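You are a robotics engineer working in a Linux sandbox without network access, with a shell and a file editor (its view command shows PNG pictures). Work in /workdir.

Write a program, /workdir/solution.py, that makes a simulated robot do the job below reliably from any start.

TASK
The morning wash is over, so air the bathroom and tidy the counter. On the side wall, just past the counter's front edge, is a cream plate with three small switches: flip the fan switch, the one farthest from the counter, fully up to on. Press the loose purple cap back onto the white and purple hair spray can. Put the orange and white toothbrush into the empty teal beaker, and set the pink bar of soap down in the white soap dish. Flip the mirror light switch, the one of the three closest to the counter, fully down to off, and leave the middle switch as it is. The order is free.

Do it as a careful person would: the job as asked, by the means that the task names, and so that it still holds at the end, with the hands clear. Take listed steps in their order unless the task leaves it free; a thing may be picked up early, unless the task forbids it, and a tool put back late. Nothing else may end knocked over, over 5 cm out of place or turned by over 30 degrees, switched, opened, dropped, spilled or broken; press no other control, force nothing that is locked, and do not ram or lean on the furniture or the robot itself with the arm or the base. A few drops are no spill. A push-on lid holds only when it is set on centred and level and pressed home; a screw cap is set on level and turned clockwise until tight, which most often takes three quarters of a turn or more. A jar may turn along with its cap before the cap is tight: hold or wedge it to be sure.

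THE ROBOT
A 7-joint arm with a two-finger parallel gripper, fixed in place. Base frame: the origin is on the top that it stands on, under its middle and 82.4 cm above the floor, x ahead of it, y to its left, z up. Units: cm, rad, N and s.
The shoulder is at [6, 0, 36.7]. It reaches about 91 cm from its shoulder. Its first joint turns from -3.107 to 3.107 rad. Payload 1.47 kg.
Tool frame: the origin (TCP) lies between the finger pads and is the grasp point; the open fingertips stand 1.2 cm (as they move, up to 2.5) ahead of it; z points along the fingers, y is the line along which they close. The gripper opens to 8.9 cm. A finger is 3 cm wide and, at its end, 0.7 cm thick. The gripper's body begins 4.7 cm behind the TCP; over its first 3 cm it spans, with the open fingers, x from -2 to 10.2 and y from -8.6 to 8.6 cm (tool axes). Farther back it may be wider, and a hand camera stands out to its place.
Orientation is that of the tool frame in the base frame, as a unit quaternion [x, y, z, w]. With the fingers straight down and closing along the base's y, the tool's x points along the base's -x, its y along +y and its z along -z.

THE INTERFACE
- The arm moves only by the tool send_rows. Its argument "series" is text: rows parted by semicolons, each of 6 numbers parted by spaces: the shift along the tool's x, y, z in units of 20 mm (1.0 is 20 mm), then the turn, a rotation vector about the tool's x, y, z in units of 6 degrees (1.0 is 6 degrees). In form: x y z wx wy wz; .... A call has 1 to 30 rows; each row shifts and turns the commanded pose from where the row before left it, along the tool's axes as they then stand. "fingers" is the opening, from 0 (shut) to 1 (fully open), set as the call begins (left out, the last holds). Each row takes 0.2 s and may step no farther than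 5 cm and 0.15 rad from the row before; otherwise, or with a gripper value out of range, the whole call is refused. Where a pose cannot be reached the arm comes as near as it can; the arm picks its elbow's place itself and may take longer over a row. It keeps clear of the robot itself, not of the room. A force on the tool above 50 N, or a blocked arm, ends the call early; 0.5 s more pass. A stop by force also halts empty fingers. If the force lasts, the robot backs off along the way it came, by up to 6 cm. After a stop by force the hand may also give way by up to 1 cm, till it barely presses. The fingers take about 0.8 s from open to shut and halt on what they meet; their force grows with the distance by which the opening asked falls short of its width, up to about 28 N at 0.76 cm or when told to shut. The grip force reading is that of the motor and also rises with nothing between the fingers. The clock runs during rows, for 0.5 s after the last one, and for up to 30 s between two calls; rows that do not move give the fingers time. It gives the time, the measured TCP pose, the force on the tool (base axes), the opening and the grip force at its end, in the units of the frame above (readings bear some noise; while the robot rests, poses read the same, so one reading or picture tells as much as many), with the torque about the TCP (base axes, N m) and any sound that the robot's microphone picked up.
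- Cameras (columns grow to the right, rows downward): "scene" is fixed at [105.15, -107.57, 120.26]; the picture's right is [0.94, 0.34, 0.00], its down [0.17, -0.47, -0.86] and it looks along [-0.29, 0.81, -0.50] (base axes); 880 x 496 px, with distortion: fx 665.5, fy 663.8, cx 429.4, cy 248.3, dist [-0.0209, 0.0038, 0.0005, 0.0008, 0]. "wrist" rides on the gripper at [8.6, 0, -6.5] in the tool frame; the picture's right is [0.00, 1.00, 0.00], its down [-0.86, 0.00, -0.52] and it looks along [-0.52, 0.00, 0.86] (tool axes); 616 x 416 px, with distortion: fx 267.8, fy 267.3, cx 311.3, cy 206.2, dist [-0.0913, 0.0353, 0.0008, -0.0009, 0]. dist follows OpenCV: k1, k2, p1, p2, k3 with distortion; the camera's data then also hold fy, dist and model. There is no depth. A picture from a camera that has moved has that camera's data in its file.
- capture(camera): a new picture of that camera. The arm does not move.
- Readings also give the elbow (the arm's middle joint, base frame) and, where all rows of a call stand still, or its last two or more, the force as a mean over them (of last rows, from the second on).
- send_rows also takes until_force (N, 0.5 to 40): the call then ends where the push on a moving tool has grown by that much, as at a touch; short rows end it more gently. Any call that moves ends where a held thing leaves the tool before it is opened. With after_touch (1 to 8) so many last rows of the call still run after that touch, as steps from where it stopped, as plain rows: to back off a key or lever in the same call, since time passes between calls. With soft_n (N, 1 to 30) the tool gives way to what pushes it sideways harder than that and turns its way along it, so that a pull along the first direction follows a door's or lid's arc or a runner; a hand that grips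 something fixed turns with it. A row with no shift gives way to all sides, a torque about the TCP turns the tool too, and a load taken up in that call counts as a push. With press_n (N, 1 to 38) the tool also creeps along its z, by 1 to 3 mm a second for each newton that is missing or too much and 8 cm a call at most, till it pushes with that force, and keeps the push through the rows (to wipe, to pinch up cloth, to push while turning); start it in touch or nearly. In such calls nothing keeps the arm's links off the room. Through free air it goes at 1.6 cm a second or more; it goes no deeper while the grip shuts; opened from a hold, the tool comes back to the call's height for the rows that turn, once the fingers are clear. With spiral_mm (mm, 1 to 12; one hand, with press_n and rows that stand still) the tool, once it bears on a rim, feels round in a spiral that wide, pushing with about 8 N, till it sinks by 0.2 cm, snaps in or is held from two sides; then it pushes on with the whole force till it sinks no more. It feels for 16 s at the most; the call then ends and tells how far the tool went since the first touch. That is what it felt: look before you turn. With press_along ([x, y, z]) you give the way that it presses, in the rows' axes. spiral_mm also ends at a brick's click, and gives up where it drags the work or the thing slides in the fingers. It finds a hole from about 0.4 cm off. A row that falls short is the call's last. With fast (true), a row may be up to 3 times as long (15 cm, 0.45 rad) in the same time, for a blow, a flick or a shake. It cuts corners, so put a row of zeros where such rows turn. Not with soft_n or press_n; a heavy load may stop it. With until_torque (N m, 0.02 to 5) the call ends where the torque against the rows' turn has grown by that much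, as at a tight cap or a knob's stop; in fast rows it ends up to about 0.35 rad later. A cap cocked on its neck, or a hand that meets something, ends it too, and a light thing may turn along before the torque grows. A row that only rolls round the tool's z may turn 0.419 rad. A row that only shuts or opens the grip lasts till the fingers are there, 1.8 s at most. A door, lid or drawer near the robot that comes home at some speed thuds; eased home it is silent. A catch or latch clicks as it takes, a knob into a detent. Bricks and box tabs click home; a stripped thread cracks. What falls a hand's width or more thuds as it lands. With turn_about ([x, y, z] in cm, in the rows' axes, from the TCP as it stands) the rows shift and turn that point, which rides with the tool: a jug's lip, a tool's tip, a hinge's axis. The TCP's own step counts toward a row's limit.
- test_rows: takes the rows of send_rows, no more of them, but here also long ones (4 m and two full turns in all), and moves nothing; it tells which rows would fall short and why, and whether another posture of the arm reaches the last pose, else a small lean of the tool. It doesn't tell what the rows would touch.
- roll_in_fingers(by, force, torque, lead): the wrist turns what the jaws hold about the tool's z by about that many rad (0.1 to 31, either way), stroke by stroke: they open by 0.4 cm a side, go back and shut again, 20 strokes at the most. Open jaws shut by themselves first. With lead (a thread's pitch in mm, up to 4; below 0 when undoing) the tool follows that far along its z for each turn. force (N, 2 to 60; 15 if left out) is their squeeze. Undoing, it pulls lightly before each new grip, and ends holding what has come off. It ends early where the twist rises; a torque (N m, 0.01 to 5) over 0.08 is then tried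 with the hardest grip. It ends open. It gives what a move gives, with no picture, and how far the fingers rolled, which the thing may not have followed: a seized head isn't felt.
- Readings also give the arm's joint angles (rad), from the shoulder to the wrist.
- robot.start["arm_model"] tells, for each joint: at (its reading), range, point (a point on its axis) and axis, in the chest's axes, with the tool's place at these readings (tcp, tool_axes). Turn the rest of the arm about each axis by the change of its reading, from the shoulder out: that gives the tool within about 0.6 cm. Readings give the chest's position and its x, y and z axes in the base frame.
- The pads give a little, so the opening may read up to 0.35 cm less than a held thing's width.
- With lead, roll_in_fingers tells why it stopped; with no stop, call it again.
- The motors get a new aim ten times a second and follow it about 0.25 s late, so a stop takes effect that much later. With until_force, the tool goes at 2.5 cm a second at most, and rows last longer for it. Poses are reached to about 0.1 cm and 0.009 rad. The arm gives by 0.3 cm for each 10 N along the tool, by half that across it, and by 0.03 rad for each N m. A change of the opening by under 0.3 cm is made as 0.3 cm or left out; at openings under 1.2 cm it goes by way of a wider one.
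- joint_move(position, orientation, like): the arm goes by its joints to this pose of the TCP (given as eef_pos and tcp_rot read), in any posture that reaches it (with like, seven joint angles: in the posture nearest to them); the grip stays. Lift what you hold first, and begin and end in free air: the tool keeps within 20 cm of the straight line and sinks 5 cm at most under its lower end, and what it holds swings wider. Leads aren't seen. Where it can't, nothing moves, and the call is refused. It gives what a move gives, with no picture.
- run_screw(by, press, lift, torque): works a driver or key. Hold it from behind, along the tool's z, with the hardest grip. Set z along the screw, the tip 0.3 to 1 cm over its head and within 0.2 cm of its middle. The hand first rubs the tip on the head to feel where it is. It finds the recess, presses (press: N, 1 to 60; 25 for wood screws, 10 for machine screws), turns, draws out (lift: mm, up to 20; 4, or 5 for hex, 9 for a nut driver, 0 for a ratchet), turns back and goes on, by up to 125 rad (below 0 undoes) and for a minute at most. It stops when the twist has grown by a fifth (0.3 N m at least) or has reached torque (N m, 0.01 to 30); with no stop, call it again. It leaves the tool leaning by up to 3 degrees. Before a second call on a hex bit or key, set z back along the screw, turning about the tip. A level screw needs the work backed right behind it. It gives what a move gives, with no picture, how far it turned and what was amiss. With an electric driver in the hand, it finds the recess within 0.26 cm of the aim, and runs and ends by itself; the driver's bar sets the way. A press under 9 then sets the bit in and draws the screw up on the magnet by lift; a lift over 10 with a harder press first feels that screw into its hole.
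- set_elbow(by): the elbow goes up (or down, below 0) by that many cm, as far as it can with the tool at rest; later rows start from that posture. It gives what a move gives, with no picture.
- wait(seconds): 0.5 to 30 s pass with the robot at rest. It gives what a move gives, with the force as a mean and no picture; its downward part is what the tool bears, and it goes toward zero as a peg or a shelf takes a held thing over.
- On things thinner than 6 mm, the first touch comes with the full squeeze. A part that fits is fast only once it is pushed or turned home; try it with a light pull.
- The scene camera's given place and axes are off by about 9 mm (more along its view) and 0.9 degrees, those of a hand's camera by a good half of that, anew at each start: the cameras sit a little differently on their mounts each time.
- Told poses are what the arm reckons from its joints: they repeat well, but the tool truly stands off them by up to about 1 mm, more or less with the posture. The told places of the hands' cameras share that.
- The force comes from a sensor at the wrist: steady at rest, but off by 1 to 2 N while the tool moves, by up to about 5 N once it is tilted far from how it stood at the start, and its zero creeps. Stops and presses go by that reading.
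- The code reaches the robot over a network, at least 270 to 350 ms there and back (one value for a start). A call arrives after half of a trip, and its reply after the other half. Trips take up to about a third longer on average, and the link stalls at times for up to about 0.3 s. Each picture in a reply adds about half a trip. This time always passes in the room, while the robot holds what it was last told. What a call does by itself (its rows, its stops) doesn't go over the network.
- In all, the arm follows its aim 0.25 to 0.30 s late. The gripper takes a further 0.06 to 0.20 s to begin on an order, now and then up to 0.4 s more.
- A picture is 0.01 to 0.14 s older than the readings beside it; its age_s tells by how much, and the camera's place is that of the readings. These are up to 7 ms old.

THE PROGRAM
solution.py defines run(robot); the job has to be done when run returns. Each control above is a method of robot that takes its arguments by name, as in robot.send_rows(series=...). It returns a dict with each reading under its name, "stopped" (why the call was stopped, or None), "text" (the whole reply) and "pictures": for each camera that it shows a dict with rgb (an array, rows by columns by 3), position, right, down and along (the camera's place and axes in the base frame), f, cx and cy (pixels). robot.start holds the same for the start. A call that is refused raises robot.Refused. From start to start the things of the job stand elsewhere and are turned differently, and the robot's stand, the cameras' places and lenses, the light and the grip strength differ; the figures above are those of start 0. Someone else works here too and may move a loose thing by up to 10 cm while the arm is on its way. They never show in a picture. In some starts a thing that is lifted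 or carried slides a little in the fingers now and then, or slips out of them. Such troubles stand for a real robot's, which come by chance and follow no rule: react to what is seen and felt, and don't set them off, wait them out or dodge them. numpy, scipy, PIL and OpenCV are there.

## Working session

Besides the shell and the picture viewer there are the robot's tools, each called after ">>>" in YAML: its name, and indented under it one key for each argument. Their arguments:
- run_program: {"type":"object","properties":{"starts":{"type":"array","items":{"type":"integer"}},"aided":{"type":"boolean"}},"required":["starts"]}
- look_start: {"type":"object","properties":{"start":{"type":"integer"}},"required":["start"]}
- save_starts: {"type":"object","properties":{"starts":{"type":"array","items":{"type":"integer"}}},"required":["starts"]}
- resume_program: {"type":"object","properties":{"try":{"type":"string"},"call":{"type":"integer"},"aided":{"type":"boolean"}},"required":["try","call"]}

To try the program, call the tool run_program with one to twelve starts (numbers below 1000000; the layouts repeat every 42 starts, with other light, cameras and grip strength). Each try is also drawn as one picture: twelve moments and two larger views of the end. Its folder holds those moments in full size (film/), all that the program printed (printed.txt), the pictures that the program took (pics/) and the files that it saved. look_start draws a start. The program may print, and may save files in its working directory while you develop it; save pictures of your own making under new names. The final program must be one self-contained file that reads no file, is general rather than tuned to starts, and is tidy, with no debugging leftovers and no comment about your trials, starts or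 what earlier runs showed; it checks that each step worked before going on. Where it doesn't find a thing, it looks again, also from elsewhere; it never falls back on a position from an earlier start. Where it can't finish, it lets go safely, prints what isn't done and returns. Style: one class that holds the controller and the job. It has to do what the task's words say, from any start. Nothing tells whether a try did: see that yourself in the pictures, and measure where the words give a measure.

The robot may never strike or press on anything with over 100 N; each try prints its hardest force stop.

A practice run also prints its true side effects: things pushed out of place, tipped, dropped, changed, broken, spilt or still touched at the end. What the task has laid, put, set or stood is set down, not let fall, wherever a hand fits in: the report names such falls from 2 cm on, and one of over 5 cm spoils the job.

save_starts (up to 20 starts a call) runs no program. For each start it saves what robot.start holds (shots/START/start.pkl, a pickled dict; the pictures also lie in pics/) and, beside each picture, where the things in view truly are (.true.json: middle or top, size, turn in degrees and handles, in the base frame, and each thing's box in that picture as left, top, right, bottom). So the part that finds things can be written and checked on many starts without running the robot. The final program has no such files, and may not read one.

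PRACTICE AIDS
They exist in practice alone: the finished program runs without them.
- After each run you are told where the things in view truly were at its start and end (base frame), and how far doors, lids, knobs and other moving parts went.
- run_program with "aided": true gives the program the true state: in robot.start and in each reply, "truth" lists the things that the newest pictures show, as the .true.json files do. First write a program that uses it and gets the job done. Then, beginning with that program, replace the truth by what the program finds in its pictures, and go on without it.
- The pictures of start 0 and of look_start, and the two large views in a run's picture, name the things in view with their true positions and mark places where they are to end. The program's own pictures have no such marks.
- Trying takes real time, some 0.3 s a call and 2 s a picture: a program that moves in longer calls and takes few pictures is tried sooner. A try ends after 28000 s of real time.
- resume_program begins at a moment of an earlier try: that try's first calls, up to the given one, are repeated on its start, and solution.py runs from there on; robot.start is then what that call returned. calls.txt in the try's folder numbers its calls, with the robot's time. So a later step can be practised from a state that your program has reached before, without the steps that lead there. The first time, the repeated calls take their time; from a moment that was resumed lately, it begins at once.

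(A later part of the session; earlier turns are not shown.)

```bash
cd /workdir && ls && ls src dev && cat src/a_base.py
```

```text
dev
pics
runs
shots
solution.py
src
start0
view
dev:
cal.pkl
cal.py
cal2.pkl
e1.py
e10.py
e11.py
e12.py
e2.py
e3.py
e4.py
e5.py
e6.py
e7.py
e8.py
e9.py
explib.py
f1.py
f2.py
pl.py
pl2.py
rec.py
sheet.py
stub.py
t1.py
tab.py
tab2.py
tab3.py
tp.py
v1.py
v2.py
v3.py
v4.py
v5.py

src:
a_base.py
c_arm.py
e_job.py
"""Air the bathroom and tidy the counter: two switches, the spray can's cap, the soap and the toothbrush.

Lengths are in cm and angles in rad. A pose is a pair (position, rotation matrix) in the base frame.
The room frame lies on the counter's level under the middle switch: x points into the side wall and
y runs along that wall toward the counter.
"""
import itertools

import cv2
import numpy as np
from scipy.ndimage import map_coordinates
from scipy.optimize import least_squares
from scipy.spatial.transform import Rotation

UP = np.array([0.0, 0.0, 1.0])
FLAT = np.array([1.0, 1.0, 0.0])

# The robot.
SHOULDER = np.array([6.0, 0.0, 36.7])
UPPER_ARM = np.array([5.25, 0.0, 29.3])
FOREARM = np.array([-7.75, 0.0, 34.25])
HAND = np.array([-7.6, 0.0, 24.68])
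STRAIGHT_ELBOW = 0.3998
LIMITS = np.array([[-3.05, 3.05], [-2.02, 2.05], [-3.05, 3.05], [-0.05, 3.15], [-3.05, 3.05], [-1.65, 3.10],
                   [-3.05, 3.05]])
FULL_GAP = 8.9
FULL_STRETCH = 94.0
CAMERA_PLACE = np.array([8.6, 0.0, -6.5])
CAMERA_LEAN = 0.542
STAND = ((-13.8, -13.5, 5.5), (13.8, 22.0, 10.0))

# The room, in its own frame. The hand keeps out of the boxes: wall, backsplash, sockets and the things at the back.
COUNTER_EDGE = 16.2
KEEP_OUT = (((0.6, -200, -200), (200, 200, 200)), ((-1.3, COUNTER_EDGE, -9), (9, 200, 10)),
            ((-5.5, 50, -9), (9, 200, 22)), ((-59, 43.5, -9), (-33, 200, 4.2)), ((-62, 52, -9), (-36, 200, 9)),
            ((-200, 64, -9), (9, 200, 24)))
SWITCH_PITCH = 4.6
LEVER_LENGTH = 2.24
LEVER_SWING = 0.454

# The loose things: half length, half width and height. The toothbrush has its head at +x.
SIZE = {"cap": (2.4, 2.4, 4.3), "can": (2.4, 2.4, 15.4), "beaker": (3.65, 3.65, 10.0),
        "soap": (4.35, 2.85, 3.0), "dish": (6.25, 4.5, 2.4), "brush": (9.5, 0.75, 1.7)}
ROUND = ("cap", "can", "beaker")
CAP_SEAT = 12.3
DISH_FLOOR = 0.9
BEAKER_FLOOR = 0.7
HOME = {"cap": "can", "soap": "dish", "brush": "beaker"}
# How high the hand waits over a thing before it takes it, and over each thing's home before it sets it down.
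HOVER = 10.0
DROP = {"cap": 5.0, "soap": 5.0, "brush": 12.0}
# The opening on the way to each thing, and the openings that tell that it is held.
APPROACH_GAP = {"cap": 6.4, "soap": 7.2, "brush": 3.0, "beaker": FULL_GAP}
HELD_GAP = {"cap": (4.2, 5.1), "soap": (5.0, 6.1), "brush": (0.25, 1.7), "beaker": (6.2, 7.6)}


def unit(v):
    v = np.asarray(v, float)
    return v / np.linalg.norm(v, axis=-1, keepdims=True)


def wrap(angle):
    return (angle + np.pi) % (2 * np.pi) - np.pi


def grid(*axes):
    return [a.ravel() for a in np.meshgrid(*axes, indexing="ij")]


def spin(axis, angle):
    """Rotation matrices about the axis numbered 0, 1 or 2."""
    angle = np.asarray(angle, float)
    i, j = (axis + 1) % 3, (axis + 2) % 3
    R = np.zeros(angle.shape + (3, 3))
    R[..., axis, axis] = 1
    R[..., i, i] = R[..., j, j] = np.cos(angle)
    R[..., j, i] = np.sin(angle)
    R[..., i, j] = -np.sin(angle)
    return R


def turned(vector):
    return Rotation.from_rotvec(vector).as_matrix()


def turn_between(first, second):
    return Rotation.from_matrix(first.T @ second).as_rotvec()


def frame(z, x):
    z = unit(z)
    x = unit(x - z * (x @ z))
    return np.column_stack([x, np.cross(z, x), z])


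def pointing(yaw, tilt):
    """Fingers down with the camera on the side of yaw, then swung toward that side by tilt."""
    return spin(2, yaw) @ spin(1, -np.asarray(tilt)) @ np.diag([1.0, -1.0, -1.0])


def compose(outer, inner):
    return outer[0] + (outer[1] @ inner[0][..., None])[..., 0], outer[1] @ inner[1]


def invert(pose):
    return -pose[1].T @ pose[0], pose[1].T


def raised(pose, height):
    return pose[0] + height * UP, pose[1]


def bearing(point):
    return np.arctan2(point[..., 1], point[..., 0] - SHOULDER[0])


def heading(R):
    return np.arctan2(R[1, 0], R[0, 0])


def tool_turn(q):
    """The tool's orientation at the joint angles q."""
    R = np.eye(3)
    for i in range(7):
        R = R @ spin(1 if i % 2 else 2, q[..., i])
    return R @ spin(2, np.pi)


def postures(p, R, samples=41):
    """For each pose the most relaxed joint angles, their strain (inf: out of reach), the elbow and the wrist."""
    q7 = np.linspace(-2.9, 2.9, samples)
    R6 = R[:, None] @ spin(2, -q7 - np.pi)
    wrist = p[:, None] - R6 @ HAND - SHOULDER
    upper, fore = np.linalg.norm(UPPER_ARM), np.linalg.norm(FOREARM)
    bend = ((wrist ** 2).sum(-1) - upper ** 2 - fore ** 2) / (2 * upper * fore)
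    q4 = STRAIGHT_ELBOW + np.arccos(np.clip(bend, -1, 1))
    in_forearm = spin(1, -q4) @ UPPER_ARM + FOREARM
    in_hand = np.einsum("...ji,...j->...i", R6, wrist)
    sine = -in_hand[..., 1] / in_forearm[..., 0]
    possible = np.tile((abs(bend) <= 1) & (abs(sine) <= 1), 4)
    twist = np.arcsin(np.clip(sine, -1, 1))
    angles, elbows = [], []
    for q5 in (twist, wrap(np.pi - twist)):
        q6 = wrap(np.arctan2(in_forearm[..., 0] * np.cos(q5), in_forearm[..., 2])
                  - np.arctan2(in_hand[..., 0], in_hand[..., 2]))
        R3 = R6 @ spin(1, -q6) @ spin(2, -q5) @ spin(1, -q4)
        for s in (1, -1):
            q1 = np.arctan2(s * R3[..., 1, 2], s * R3[..., 0, 2])
            q2 = s * np.arccos(np.clip(R3[..., 2, 2], -1, 1))
            q3 = np.arctan2(s * R3[..., 2, 1], -s * R3[..., 2, 0])
            angles.append(np.stack([q1, q2, q3, q4, q5, q6, q7 + 0 * q4], -1))
            elbows.append(R3 @ UPPER_ARM)
    q, elbows = np.concatenate(angles, 1), np.concatenate(elbows, 1)
    margin = np.minimum(q - LIMITS[:, 0], LIMITS[:, 1] - q).min(-1)
    strain = (0.5 * wrap(q[..., 0] - bearing(p)[:, None]) ** 2 + q ** 2 @ [0, 0, 0.5, 0, 0.2, 0, 0.05]
              + 4 * np.clip(0.4 - margin, 0, 1) + 5 * np.clip(0.85 - q[..., 3], 0, 1))
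    strain[~possible | (margin < 0.05)] = np.inf
    i, k = np.arange(len(p)), strain.argmin(1)
    return q[i, k], strain[i, k], SHOULDER + elbows[i, k], SHOULDER + wrist[i, k % samples]


def fingertip(gap):
    """How far the fingertips stand ahead of the TCP at this opening."""
    return np.sqrt(5.5 ** 2 - (gap / 2 - 0.87) ** 2) - 2.96


def finger_balls(gap):
    """Balls (x, y, z, radius) that fill the fingers, in the tool frame."""
    tip = fingertip(gap)
    return np.array([(x, s * (gap / 2 + 0.35), tip - 0.35, 0.35) for s in (1, -1) for x in (-1.15, 0, 1.15)]
                    + [(x, s * (gap / 2 + 0.6), tip - z, 0.65) for s in (1, -1) for x in (-0.9, 0.9)
                       for z in (1.7, 3.0, 4.3)])


def hand_balls(gap):
    """Balls that fill the rest of the hand: links, body, camera and wrist."""
    tip = fingertip(gap)
    balls = [(0, s * (gap / 2 + y), tip - z, 1.3) for s in (1, -1) for y, z in ((1.1, 5.2), (2.1, 6.6), (3.1, 8.0))]
    for z, half in ((-5.2, 1.8), (-8, 2.3), (-11, 2.9), (-14, 3.2)):
        balls += [(x, y, z, 0.5) for x in (-half, half) for y in (-4.6, -2.3, 0, 2.3, 4.6)]
        balls += [(0, y, z, 0.5) for y in (-4.7, 4.7)]
    balls += [(-4.8, y, z, 1.0) for y in (-1.2, 1.2) for z in (-8.7, -11)]
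    balls += [(9.2, 0, -7.5, 1.9), (6.3, 0, -9.7, 1.2), (0, -4.6, -16.5, 1.2)] + [(0, 0, z, 4.0) for z in (-17, -21, -25)]
    return np.array(balls)


def thing_balls(name):
    """Balls that fill a loose thing, in its own frame."""
    length, width, height = SIZE[name]
    if name == "brush":
        return np.array([(x, 0, 0.7, 0.7) for x in np.linspace(-8.8, 8.8, 12)])
    around = np.arange(12) * np.pi / 6
    bulge = 1.0 if name in ROUND else 0.6
    x, y = (np.sign(v) * abs(v) ** bulge for v in (np.cos(around), np.sin(around)))
    return np.array([((length - 0.5) * a, (width - 0.5) * b, z, 0.5) for a, b in zip(x, y) for z in (0.5, height - 0.5)])


def box_distance(points, low, high):
    d = np.maximum(np.asarray(low) - points, points - np.asarray(high))
    return np.linalg.norm(np.maximum(d, 0), axis=-1) + np.minimum(d.max(-1), 0)


def post_distance(points, foot, radius, top):
    side = np.hypot(points[..., 0] - foot[0], points[..., 1] - foot[1]) - radius
    above = points[..., 2] - top
    return np.hypot(np.maximum(side, 0), np.maximum(above, 0)) + np.minimum(np.maximum(side, above), 0)
```

```bash
cd /workdir && cat src/c_arm.py
```

```text
class BathroomJob:
    """Holds the robot's controller, what is known of the room, and the steps of the job."""

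    def __init__(self, robot):
        self.robot = robot
        self.reading = robot.start
        self.room = None
        self.switch_height = None
        self.things = {}
        self.held = None
        self.grip = None
        self.moved_aside = {}
        self.mount_error = np.zeros(6)

    # ---- The arm ----

    @property
    def tool(self):
        return np.array(self.reading["eef_pos"]), Rotation.from_quat(self.reading["tcp_rot"]).as_matrix()

    @property
    def gap(self):
        return self.reading["opening"]

    def rows(self, poses, pace, swing):
        """The rows that lead from where the tool is through these poses."""
        rows, (p0, R0) = [], self.tool
        for p, R in poses:
            turn = turn_between(R0, R)
            count = max(1, int(np.ceil(max(np.linalg.norm(p - p0) / pace, np.linalg.norm(turn) / swing))))
            for i in range(count):
                shift = (R0 @ turned(turn * i / count)).T @ (p - p0) / count
                rows.append(np.r_[shift / 2, turn / count / np.radians(6)])
            p0, R0 = p, R
        return rows

    @staticmethod
    def series(rows):
        return "; ".join(" ".join(f"{v:.4f}" for v in row) for row in rows)

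    def glide(self, *poses, pace=2.0, touch=None):
        """Move through the poses; tells whether a force stopped the move."""
        rows = self.rows(poses, pace, 0.1)
        options = {} if touch is None else {"until_force": touch}
        for i in range(0, len(rows), 30):
            self.reading = self.robot.send_rows(series=self.series(rows[i:i + 30]), **options)
            if self.reading["stopped"]:
                break
        stopped = bool(self.reading["stopped"])
        self.rest()
        return stopped

    def rest(self, seconds=0.5):
        """Let the arm settle; gives the mean force on the tool."""
        self.reading = self.robot.wait(seconds=seconds)
        return np.array(self.reading["ft_force"])

    def set_gap(self, gap):
        self.reading = self.robot.send_rows(series="0 0 0 0 0 0", fingers=float(np.clip(gap / FULL_GAP, 0, 1)))
        self.rest()

    def is_at(self, pose, slack=0.5):
        p, R = self.tool
        return np.linalg.norm(p - pose[0]) < slack and np.linalg.norm(turn_between(R, pose[1])) < slack / 10

    def move(self, *poses, pace=2.0, touch=None):
        """Move through the poses and make sure that the last one is reached."""
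        if self.glide(*poses, pace=pace, touch=touch):
            raise RuntimeError("the hand met something on its way")
        if not self.is_at(poses[-1], 0.15) and self.is_at(poses[-1], 2.0):
            self.glide(poses[-1], pace=pace, touch=touch)
        if not self.is_at(poses[-1]):
            raise RuntimeError("the arm fell short of its aim")

    def in_reach(self, poses):
        """Whether the arm, from its present posture, can follow these poses."""
        return "fall short" not in self.robot.test_rows(series=self.series(self.rows(poses, 400, 4)))["text"]

    def swing_to(self, pose, like=None):
        """Go to a pose in free air by the joints, ending in a relaxed posture."""
        if like is None:
            like = postures(pose[0][None], pose[1][None], 121)[0][0]
        self.reading = self.robot.joint_move(position=pose[0].tolist(), like=like.tolist(),
                                             orientation=Rotation.from_matrix(pose[1]).as_quat().tolist())
        self.rest()

    # ---- Room to move ----

    def distance(self, points, things):
        """How far points are from the fixtures and from the given things."""
        in_room = (points - self.room[0]) @ self.room[1]
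        found = [box_distance(in_room, *box) for box in KEEP_OUT]
        found += [box_distance(points, *STAND), post_distance(points, SHOULDER, 6.5, 42),
                  post_distance(points, (2, 0), 11, 6)]
        for name, (p, R) in things.items():
            length, width, height = SIZE[name]
            if name in ROUND and R[2, 2] > 0.9:
                found.append(post_distance(points, p, width, p[2] + height))
            else:
                found.append(box_distance((points - p) @ R, (-length, -width, 0), (length, width, height)))
        return np.min(found, 0)

    def others(self, *names):
        return {name: pose for name, pose in self.things.items() if name not in names}

    def clearance(self, p, R, balls, things, floor=True):
        """For each pose, the room that balls riding on it have."""
        points = p[:, None] + balls[:, :3] @ R.transpose(0, 2, 1)
        room = self.distance(points, things)
        return ((np.minimum(room, points[..., 2]) if floor else room) - balls[:, 3]).min(1)

    def assess(self, p, R, gap, things):
        """For each tool pose, the room that hand and forearm have, the arm's strain and its joint angles."""
        q, strain, elbow, wrist = postures(p, R)
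        room = np.full(len(p), -np.inf)
        ok = np.isfinite(strain)
        if ok.any():
            forearm = wrist[ok, None] + np.linspace(0, 0.8, 5)[:, None] * (elbow - wrist)[ok, None]
            room[ok] = np.min([self.clearance(p[ok], R[ok], hand_balls(gap), things),
                               self.clearance(p[ok], R[ok], finger_balls(gap), things, floor=False),
                               np.minimum(self.distance(forearm, things), forearm[..., 2]).min(1) - 5.5], 0)
        return room, strain, q

    def effort(self, p, R, gap, things, lift):
        """How hard it is to come straight down to each tool pose from lift above it, and the joint angles there."""
        room, strain, q = self.assess(p, R, gap, things)
        cost = np.full(len(p), np.inf)
        ok = room > 0.4
        if ok.any():
            room_above, strain_above, q_above = self.assess(p[ok] + lift * UP, R[ok], gap, things)
            room_between = self.clearance(p[ok] + min(3, lift) * UP, R[ok], hand_balls(gap), things)
            least = np.min([room[ok], room_above, room_between], 0)
            cost[ok] = np.where(least > 0.4, np.maximum(strain[ok], strain_above) + 1.5 * np.clip(2.2 - least, 0, 9) ** 2
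                                + 2 * np.clip(abs(q[ok] - q_above).max(1) - 1, 0, 9), np.inf)
        return cost, q

    def route(self, start, goal, gap, load=None, q_start=None):
        """Poses that lead round the base from start to goal, arching over what is in the way; None if there are none.

        load is the name of a carried thing and its pose in the tool frame.
        """
        q = postures(*map(np.array, zip(start, goal)))[0]
        q_start = q[0] if q_start is None else q_start
        t = np.r_[0, 0, np.linspace(0, 1, 11)[1:-1], 1, 1]
        arch = np.r_[0, np.ones(11), 0]
        R = tool_turn(q_start + t[:, None] * (q[1] - q_start))
        R[:2], R[-2:] = start[1], goal[1]
        ends = np.array([(np.hypot(p[0] - SHOULDER[0], p[1]), bearing(p), p[2]) for p in (start[0], goal[0])])
        radius, angle, height = (ends[0] + t[:, None] * (ends[1] - ends[0])).T
        things = self.others(load[0]) if load else self.things
        best = (0.3, None)
        for floor, inward in sorted(itertools.product(range(0, 45, 3), (0, 5, 10, 18)), key=lambda a: a[0] + 2 * a[1]):
            level = ends[:, 2].min() + floor
            r = radius - inward * np.sin(np.pi * t) * np.clip((radius - 45) / 20, -1, 1)
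            p = np.c_[SHOULDER[0] + r * np.cos(angle), r * np.sin(angle), np.maximum(height, level * arch)]
            fine = np.r_[p, (p[1:] + p[:-1]) / 2], np.r_[R, [a @ turned(turn_between(a, b) / 2) for a, b in zip(R, R[1:])]]
            room = self.assess(*fine, gap, things)[0]
            room = np.minimum(room, self.clearance(*fine, finger_balls(gap), {}))
            if load:
                room = np.minimum(room, self.clearance(*compose(fine, load[1]), thing_balls(load[0]), things))
            wanted = min(2.5, room[0] - 0.05, room[len(t) - 1] - 0.05)
            if room.min() >= wanted:
                return list(zip(p, R))[1:]
            if room.min() > best[0]:
                best = (room.min(), list(zip(p, R))[1:])
        return best[1]

    def travel(self, goal):
        """Bring the tool, with whatever it holds, to a pose in free air."""
        load = (self.held, self.grip) if self.held else None
        path = self.route(self.tool, goal, self.gap, load, np.array(self.reading["joint angles"]))
        if path is None or not self.in_reach(path):
            self.relax()
            path = self.route(self.tool, goal, self.gap, load, np.array(self.reading["joint angles"]))
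        if path is None or not self.in_reach(path):
            raise RuntimeError("there is no free way for the arm")
        self.move(*path, pace=2.0 if load else 3.5)

    def relax(self):
        """Rise into free air over the middle of the counter and take a relaxed posture there."""
        p, R = self.tool
        inward = unit((SHOULDER - p) * FLAT) * np.clip(np.linalg.norm((p - SHOULDER) * FLAT) - 50, -12, 25)
        self.glide((p + np.clip(22 - p[2], 0, 12) * UP, R))
        self.glide((p * FLAT + inward + max(p[2], 36) * UP, R))
        p, R = self.tool
        self.swing_to((p, R if self.held else pointing(bearing(p), 0.5)))
```

```bash
cd /workdir && cat src/e_job.py
```

```text
    # ---- Choosing grips ----

    @staticmethod
    def holds(name):
        """The tool poses, in the thing's frame, that grip it, and how much each is to be avoided."""
        if name == "cap":
            tilt, height = grid(np.radians(np.arange(-20, 61, 5)), (4.0, 4.7))
            return np.outer(height, UP), pointing(0 * tilt, tilt), 0.5 * tilt ** 2 + 0.6 * (height - 4.0)
        if name == "beaker":
            tilt = np.radians(np.arange(-15, 46, 15))
            return np.outer(9.3 + 0 * tilt, UP), pointing(0 * tilt, tilt), 0.5 * tilt ** 2
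        if name == "soap":
            along, side, tilt = grid((0.0, 1.2, -1.2), (0.0,), np.radians(np.arange(-24, 49, 8)))
            lowest, gap, avoid = 0.6, 5.6, 1.5 * tilt ** 2 + 0.5 * abs(along)
        else:
            along, side, tilt = grid((-6, -3, 0, 3, 4, 5), (0, np.pi), np.radians(np.arange(-30, 51, 10)))
            lowest, gap, avoid = 0.12, 1.0, 0.5 * tilt ** 2
        R = pointing(side, tilt)
        # The pad's spot that is to meet the thing lies toward the corner that hangs lowest.
        spot = np.c_[-np.sign(R[:, 2, 0]) * np.clip(2 * abs(tilt), 0, 0.9), 0 * tilt, fingertip(gap) - 0.6 - lowest + 0 * tilt]
        x = along - (R @ spot[..., None])[:, 0, 0]
        return np.c_[x, 0 * x, lowest + fingertip(gap) * np.cos(tilt) + 1.5 * abs(np.sin(tilt))], R, avoid

    @staticmethod
    def alike(name, pose):
        """The poses that leave a thing looking as it does in this one."""
        yaw = np.arange(0, 2 * np.pi, np.pi / 18 if name in ROUND else 2 * np.pi if name == "brush" else np.pi)
        return np.tile(pose[0], (len(yaw), 1)), pose[1] @ spin(2, yaw)

    def homes(self, name, things):
        """The poses in which a thing is put away."""
        if name == "cap":
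            return self.alike(name, raised(things["can"], CAP_SEAT))
        if name == "soap":
            return self.alike(name, raised(things["dish"], DISH_FLOOR))
        lean, yaw = grid((-0.25, 0.0, 0.25), np.arange(24) * np.pi / 12)
        R = spin(2, yaw) @ spin(1, lean - np.pi / 2)
        foot = things["beaker"][0] + BEAKER_FLOOR * UP - 4 * R[:, :, 0] * FLAT
        return foot + R @ [SIZE["brush"][0], 0, -0.5], R

    def placings(self, name, things, goals, hold, home):
        """How hard it is to set a thing, held in this way, down at each of the goals, and the joint angles there."""
        around = {other: pose for other, pose in things.items() if other != name}
        beside = {other: pose for other, pose in around.items() if not home or other != HOME[name]}
        places = compose(goals, hold)
        cost, q = self.effort(*places, APPROACH_GAP[name], around if name == "brush" else beside,
                              DROP[name] if home else 4.0)
        fits = self.clearance(*goals, thing_balls(name), beside, floor=False) > 0.2
        return np.where(fits, cost + 0.5 * (1 + places[1][:, 2, 2]) ** 2, np.inf), q

    def plan(self, name, things, goals=None):
        """The ways to carry a thing to one of the goals, or home, as (cost, hold, start, goal), cheapest first."""
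        home = goals is None
        goals = self.homes(name, things) if home else goals
        hold_p, hold_R, avoid = self.holds(name)
        if name == "brush" and home:
            avoid = np.where(hold_p[:, 0] + 1.8 * hold_R[:, 0, 2] > 2.5, avoid, np.inf)
        starts = self.alike(name, things[name])
        h, i = grid(np.flatnonzero(np.isfinite(avoid)), np.arange(len(starts[0])))
        picks = compose((starts[0][i], starts[1][i]), (hold_p[h], hold_R[h]))
        around = {other: pose for other, pose in things.items() if other != name}
        pick_cost, pick_q = self.effort(*picks, APPROACH_GAP[name], around, HOVER)
        pick_cost += avoid[h]
        plans = []
        for k in list(dict.fromkeys(h[n] for n in np.argsort(pick_cost) if np.isfinite(pick_cost[n])))[:24]:
            hold = hold_p[k], hold_R[k]
            cost, q = self.placings(name, things, goals, hold, home)
            mine = np.flatnonzero(h == k)
            total = pick_cost[mine, None] + cost + self.wrist_travel(pick_q[mine, None], q)
            a, b = np.unravel_index(total.argmin(), total.shape)
            if np.isfinite(total[a, b]):
                start = starts[0][i[mine[a]]], starts[1][i[mine[a]]]
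                plans.append((total[a, b], hold, start, (goals[0][b], goals[1][b])))
        return sorted(plans, key=lambda plan: plan[0])

    @staticmethod
    def wrist_travel(first, second):
        return 0.15 * abs(first - second)[..., 2::2].sum(-1)

    def cost(self, name, things, goals=None):
        plans = self.plan(name, things, goals)
        return plans[0][0] if plans else np.inf

    # ---- Taking and setting down ----

    def nearest_alike(self, name, pose, wanted):
        """The pose that looks like this one and is turned most nearly as wanted."""
        yaw = turn_between(pose[1], wanted)[2]
        yaw = yaw if name in ROUND else 0 if name == "brush" else np.pi * np.round(yaw / np.pi)
        return pose[0], pose[1] @ spin(2, yaw)

    def disturbed(self, before):
        """Whether any thing now stands clearly elsewhere than it did."""
        for name, (p, R) in before.items():
            if name != self.held:
                now = self.nearest_alike(name, self.things[name], R)
                if np.linalg.norm(now[0] - p) > 0.9 or np.linalg.norm(turn_between(R, now[1])) > 0.2:
                    return True
        return False

    def take(self, name, goals=None):
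        """Grip a thing so that it can be set down at one of the goals, or at home. Gives the goal that was chosen."""
        for _ in range(5):
            plans = self.plan(name, self.things, goals)
            if not plans:
                raise RuntimeError(f"there is no way to take the {name}")
            _, hold, start, goal = plans[0]
            planned = dict(self.things)
            self.set_gap(APPROACH_GAP[name])
            self.travel(raised(compose(start, hold), HOVER))
            for height in (4.5, 0.0):
                seen = self.look(name)
                if not seen or self.disturbed(planned):
                    break
                start = self.nearest_alike(name, self.things[name], start[1])
                over = raised(compose(start, hold), height)
                self.move((over[0] * FLAT + self.tool[0][2] * UP, over[1]), over, pace=0.5, touch=6)
            else:
                self.set_gap(0)
                low, high = HELD_GAP[name]
                if low < self.gap < high:
                    self.held, self.grip = name, compose(invert(self.tool), start)
                    return goal
                self.set_gap(APPROACH_GAP[name])
                seen = False
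            self.glide(raised(self.tool, HOVER - 4))
            if not seen:
                self.find(name)
        raise RuntimeError(f"the {name} could not be gripped")

    def check_held(self):
        name = self.held
        if not HELD_GAP[name][0] < self.gap < HELD_GAP[name][1]:
            self.held = None
            raise RuntimeError(f"the {name} slipped out of the fingers")

    def bring_home(self, name):
        """Carry the held thing to just over its home. Gives the pose in which it is to end."""
        for _ in range(4):
            goals = self.homes(name, self.things)
            cost, q = self.placings(name, self.things, goals, invert(self.grip), True)
            cost += self.wrist_travel(np.array(self.reading["joint angles"]), q)
            if not np.isfinite(cost.min()):
                break
            goal = goals[0][cost.argmin()], goals[1][cost.argmin()]
            planned = dict(self.things)
            self.travel(raised(compose(goal, invert(self.grip)), DROP[name]))
            self.check_held()
            self.sight(HOME[name])
            self.check_held()
            if not self.disturbed(planned):
                old = planned[HOME[name]]
                new = self.nearest_alike(HOME[name], self.things[HOME[name]], old[1])
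                goal = compose(new, compose(invert(old), goal))
                self.measure_grip()
                self.move(raised(compose(goal, invert(self.grip)), DROP[name]))
                return goal
        raise RuntimeError(f"there is no way to bring the {name} home")

    def lower(self, goal, touch=3.0):
        """Lower the held thing till it bears on something. Gives how far over the goal that was."""
        place = compose(goal, invert(self.grip))
        near = self.tool[0][2] < place[0][2] + 1.3
        if (near or not self.glide(raised(place, 1.2), pace=0.4, touch=touch + 1)):
            self.glide(raised(place, -1.2), pace=0.12, touch=touch)
        self.check_held()
        return self.tool[0][2] - place[0][2]

    def let_go(self, extra=1.6):
        """Open the fingers a little and leave the thing where it is."""
        name, self.held = self.held, None
        self.things[name] = compose(self.tool, self.grip)
        self.set_gap(self.gap + extra)

    def withdraw(self, height):
        """Rise from a thing, leaning in toward the base where the arm is too short to go straight up."""
        p, R = self.tool
        self.glide((p + 3.5 * UP, R), pace=0.6)
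        self.glide((p + height * UP, R))

    # ---- The steps of the job ----

    def put_soap_in_dish(self):
        self.take("soap")
        self.move(raised(self.tool, 3), pace=0.6)
        goal = self.bring_home("soap")
        height = self.lower(goal)
        self.note("soap down", height)
        self.let_go(0.9)
        self.withdraw(8)

    def put_brush_in_beaker(self):
        self.take("brush")
        self.move(raised(self.tool, 3), pace=0.6)
        goal = self.bring_home("brush")
        height = self.lower(goal, 2.5)
        self.note("brush down", height)
        self.let_go(2.0)
        p, R = self.tool
        self.glide((p - 5 * R[:, 2], R), pace=0.6)
        self.glide(raised(self.tool, 8))

    def put_cap_on_can(self):
        self.take("cap")
        self.move(raised(self.tool, 3), pace=0.6)
        goal = self.bring_home("cap")
        place = compose(goal, invert(self.grip))
        self.glide(raised(place, 2.0), pace=0.4, touch=4)
        unloaded = self.rest(1.5)[2]
        height = self.lower(goal)
        self.note("cap down", height)
        for push in (16, 23, 30):
            seat = self.tool
            self.glide(raised(seat, -4), pace=0.15, touch=push)
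            self.note("pushed", self.tool[0] - seat[0])
            self.glide(raised(self.tool, 0.9), pace=0.2)
            weight = unloaded - self.rest(1.5)[2]
            self.note("weight", weight)
            self.lower(goal, 2.5)
            if weight > 0.55:
                break
        self.let_go()
        self.withdraw(8)

    def lever_push(self, lever, way):
        """The tool's pose with the shut fingers' edge level with the pivot, ready to push the lever up (1) or down (-1)."""
        origin, axes = self.room
        spot = origin + axes @ [-1.5, SWITCH_PITCH * lever, self.switch_height]
        yaw, pitch = grid(np.linspace(0, 1, 6), np.linspace(0, 0.32, 5))
        R = pointing(heading(axes) + yaw * wrap(bearing(spot) - heading(axes)), np.pi / 2 - pitch)
        p = spot - R @ [1.5 * way, 0, fingertip(0)]
        corners = p[:, None] + np.array([(x, y, fingertip(0)) for x in (-1.5, 1.5) for y in (-0.7, 0.7)]) @ R.transpose(0, 2, 1)
        room = -((corners - origin) @ axes[:, 0]).max(1)
        cost = postures(p + 1.5 * UP, R, 121)[1] + postures(p - 1.5 * UP, R, 121)[1] - 4 * room
        return (p[cost.argmin()], R[cost.argmin()]) if np.isfinite(cost.min()) else None

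    def push_lever(self, pose, way):
        back = -pose[1][:, 2] * FLAT
        start = raised(pose, -1.9 * way)
        self.set_gap(0)
        self.travel((start[0] + 12 * back, start[1]))
        self.move((start[0] + 2.5 * back, start[1]))
        self.glide(start, pace=0.3, touch=8)
        self.glide(raised(pose, 0.3 * way), pace=0.12, touch=8)
        self.glide((self.tool[0] + 4 * back - 0.3 * way * UP, pose[1]), pace=0.6)
        self.glide((self.tool[0] + 14 * back, pose[1]))

    def graze_lever(self, lever, way, aside):
        """Flip a lever that only the outer corner of a fingertip reaches, with the arm at full stretch."""
        origin, axes = self.room
        self.set_gap(5.2)
        corner = np.array([-1.5, self.gap / 2 + 0.6, fingertip(self.gap)])
        off_axis = corner * FLAT
        line = unit((HAND[2] + corner[2]) * UP + unit(off_axis) * (np.linalg.norm(off_axis) - HAND[0]))
        toward = unit((origin + axes @ [-2.05, SWITCH_PITCH * lever + aside, 0] - SHOULDER) * FLAT)

        def stretched(height, distance):
            rise = self.switch_height + way * height - SHOULDER[2]
            ray = toward * np.sqrt(distance ** 2 - rise ** 2) + rise * UP
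            R = frame(ray, UP - axes[:, 1]) @ frame(line, np.array([1.0, 0, 0])).T
            return SHOULDER + ray - R @ corner, R

        self.travel(stretched(-2.0, 80))
        self.swing_to(stretched(-2.0, 86))
        self.glide(*[stretched(-2.0, d) for d in (90, 92, 93, 93.6)], pace=0.6)
        for _ in range(5):
            self.glide(stretched(-2.0, FULL_STRETCH + 0.1), pace=0.07)
            if np.linalg.norm(compose(self.tool, (corner, np.eye(3)))[0] - SHOULDER) > FULL_STRETCH - 0.02:
                break
        self.note("stretch", np.linalg.norm(compose(self.tool, (corner, np.eye(3)))[0] - SHOULDER), self.reading["joint angles"])
        self.glide(*[stretched(h, FULL_STRETCH + 0.1) for h in np.linspace(-1.9, 0.8, 25)], touch=15)
        self.glide(*[stretched(0.8, d) for d in (93, 90, 84, 76)], pace=1.5)

    def flip(self, lever, way):
        """Flip the lever numbered 1 (nearest the counter) or -1 (farthest from it) up (1) or down (-1)."""
        for aside in (0.6, 0.85, 0.35, 0.6, 1.1, 0.1):
            if self.lever_state(lever) == way:
                return
            pose = self.lever_push(lever, way)
            if pose is None:
                self.graze_lever(lever, way, aside)
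            else:
                self.push_lever(pose, way)
        if self.lever_state(lever) != way:
            raise RuntimeError("the lever did not go over")

    def run(self):
        self.survey()
        for step in (lambda: self.flip(1, -1), lambda: self.flip(-1, 1), self.put_cap_on_can, self.put_soap_in_dish,
                     self.put_brush_in_beaker):
            try:
                step()
            except RuntimeError as error:
                print("failed:", error)
                self.set_gap(self.gap + 1)
                self.held = None
                self.relax()
                self.look(None)
        self.relax()


def run(robot):
    BathroomJob(robot).run()
```

```bash
cd /workdir && cat dev/rec.py dev/stub.py dev/tp.py dev/tab3.py
```

```text
class Recorder:
    def __init__(s,robot): s.r=robot; s.start=robot.start; s.Refused=robot.Refused; s.f=open('trace.txt','w'); s.n=0
    def __getattr__(s,name):
        def call(**k):
            import sys
            who='<'.join(f.f_code.co_name for f in [sys._getframe(i) for i in (1,2,3)])
            s.n+=1; r=getattr(s.r,name)(**k); o={a:b for a,b in k.items() if a in('fingers','until_force','press_n','soft_n')}
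            if 'eef_pos' in r: s.f.write('%d %.0f %s %s %s p%s q%s F%s g%.2f %s\n'%(s.n,r['clock'],who,name[:4],o or '',np.array(r['eef_pos']),np.array(r['joint angles']),np.array(r['ft_force']),r['opening'],(r['stopped'] or '')[:70]+str(r.get('sound') or '')))
            else: s.f.write('%d %s %s %s\n'%(s.n,who,name,r['text'][:200].replace('\n',' ') if name=='test_rows' else ''))
            s.f.flush(); return r
        return call

import pickle, traceback
np.set_printoptions(precision=2,suppress=True,linewidth=170)
NAMES={'hair spray can':'can','tooth beaker':'beaker','toothbrush':'brush','bar of soap':'soap','soap dish':'dish','lid':'cap'}
class Dev(BathroomJob):
    log=[]; T={}
    def note(s,*a): print('%.0f'%s.reading['clock'],*[np.round(v,2) if not isinstance(v,str) else v for v in a],end=' | ')
    def take_truth(s,tr):
        for t in tr:
            s.T[t['name']]=t
            if t['name'] in NAMES:
                k=NAMES[t['name']]
                if k=='cap' and abs(t['size'][0]-4.8)>.11: continue
                if k==s.held:
                    e=compose(s.tool,s.grip); c=e[0]+e[1][:,2]*SIZE[k][2]/2; d=(np.array(t['centre'])-c)
                    if np.linalg.norm(d)>.25: s.note('SLID',k,d,t['tilt'],np.degrees(np.arccos(e[1][2,2])))
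                    continue
                new=(np.array(t['centre'])*FLAT+t['foot_top_z'][0]*UP*(t['foot_top_z'][0]>.5),spin(2,np.radians(t['yaw'])))
                if k in s.things and np.linalg.norm(new[0]-s.things[k][0])>.6: s.note('MOVED',k,new[0]-s.things[k][0],t['tilt'],'tcp dist',np.linalg.norm(s.tool[0]-new[0]))
                s.things[k]=new
    def survey(s):
        s.take_truth(s.robot.start['truth']); f=s.T['fan switch']; Y=unit(f['axis']); X=np.cross(Y,UP); o=(np.array(f['pivot'])+4.6*Y)*FLAT
        s.room=(o,np.column_stack([X,Y,UP])); s.switch_height=32.6; s.things['cap']=(o-14.6*X+40*Y,np.eye(3))
        s.swing_to((SHOULDER*FLAT+40*X+45*UP,pointing(heading(s.room[1]),.4)))
    def look(s,name):
        r=s.robot.capture(camera='wrist'); s.take_truth(r['truth'])
        s.log.append(dict(name=name,pic=r['pictures']['wrist'],tool=s.tool,gap=s.gap,held=s.held,grip=s.grip,truth=r['truth'],q=s.reading['joint angles'])); return True
    def find(s,name): s.look(name)
    def sight(s,name): s.look(name)
    def measure_grip(s): pass
    def lever_state(s,lever):
        s.look('lever'); return 1 if s.T['mirror light switch' if lever==1 else 'fan switch']['now']>0 else -1
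    def check_held(s):
        try: BathroomJob.check_held(s)
        except RuntimeError: s.note('LOST',s.gap,s.tool[0]); raise
    def relax(s): s.note('relax'); BathroomJob.relax(s)
    def let_go(s,*a): s.look('release'); BathroomJob.let_go(s,*a)
def run(robot):
    j=Dev(Recorder(robot))
    try: j.run()
    finally: pickle.dump(j.log,open('log.pkl','wb'))
import sys,time; sys.path.insert(0,'dev')
exec(open('/workdir/src/a_base.py').read()+open('/workdir/src/c_arm.py').read()+open('/workdir/src/e_job.py').read())
from tab3 import truth
np.set_printoptions(precision=2,suppress=True,linewidth=170)
NAMES={'hair spray can':'can','tooth beaker':'beaker','toothbrush':'brush','bar of soap':'soap','soap dish':'dish'}
def job(st):
    class R: start={}
    j=BathroomJob(R); T=truth(st); f=T['fan switch']; Y=unit(f['axis']); X=np.cross(Y,UP); o=(np.array(f['pivot'])+4.6*Y)*FLAT
    j.room=(o,np.column_stack([X,Y,UP]))
    for n,k in NAMES.items(): j.things[k]=(np.array(T[n]['centre'])*FLAT,spin(2,np.radians(T[n]['yaw'])))
    j.things['cap']=(o-14.6*X+40*Y,np.eye(3)); return j
if __name__=='__main__':
  for st in map(int,sys.argv[1:]) if sys.argv[1:] else range(42):
    j=job(st); line='%2d'%st
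    for n in HOME:
        t=time.time(); P=j.plan(n,j.things,j.homes(n,j.things))
        line+=' | %s %5.1f n%2d %.1fs'%(n,P[0][0] if P else np.inf,len(P),time.time()-t)
        if P:
            _,h,s,g=P[0]; t=time.time(); r=j.route(raised(compose(s,h),3),raised(compose(g,h),DROP[n]),5,(n,invert(h))); line+=' z%3.0f %.1fs'%(max(p[2] for p,_ in r) if r else -1,time.time()-t)
        else: line+=' '*10
        if n=='cap': j.things['cap']=raised(j.things['can'],CAP_SEAT)
        if n=='soap': j.things['soap']=raised(j.things['dish'],.9)
    print(line)
import sys; sys.path.insert(0,'dev')
from explib import *
import json
def truth(s):
    T={}
    for c in ('scene','wrist'):
        j=json.load(open(f'shots/{s}/pics/000_{c}.true.json'))
        for t in (j if isinstance(j,list) else j['things']): T[t['name']]=t
    return T
if __name__=='__main__':
  for s in range(42):
    T=truth(s)
    f=T['fan switch']; Y=unit(f['axis']); X=np.cross(Y,UP); o=np.array(f['pivot'])+4.6*Y
    az=np.degrees(np.arctan2(X[1],X[0]))
    def rc(p): d=np.array(p)-o; return '%4.0f %3.0f'%(d@X,d@Y)
    line='%2d az%4.0f sh %s'%(s,az,rc(SH))
    for n,k in (('hair spray can','can'),('tooth beaker','bk'),('toothbrush','tb'),('bar of soap','soap'),('soap dish','dish'),('lid','cap')):
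        if n in T:
            c=T[n]['centre']; line+=' | %s %s r%2.0f'%(k,rc(c),np.hypot(c[0]-6,c[1]))
            if k in('tb','soap','dish'):
                y=T[n]['yaw']
                if k=='tb':
                    h=np.array(T[n]['handles'][0])-c; y=np.degrees(np.arctan2(h[1],h[0]))
                line+=' %4.0f'%(((y-np.degrees(np.arctan2(c[1],c[0]-6)))+180)%360-180)
    print(line)
```

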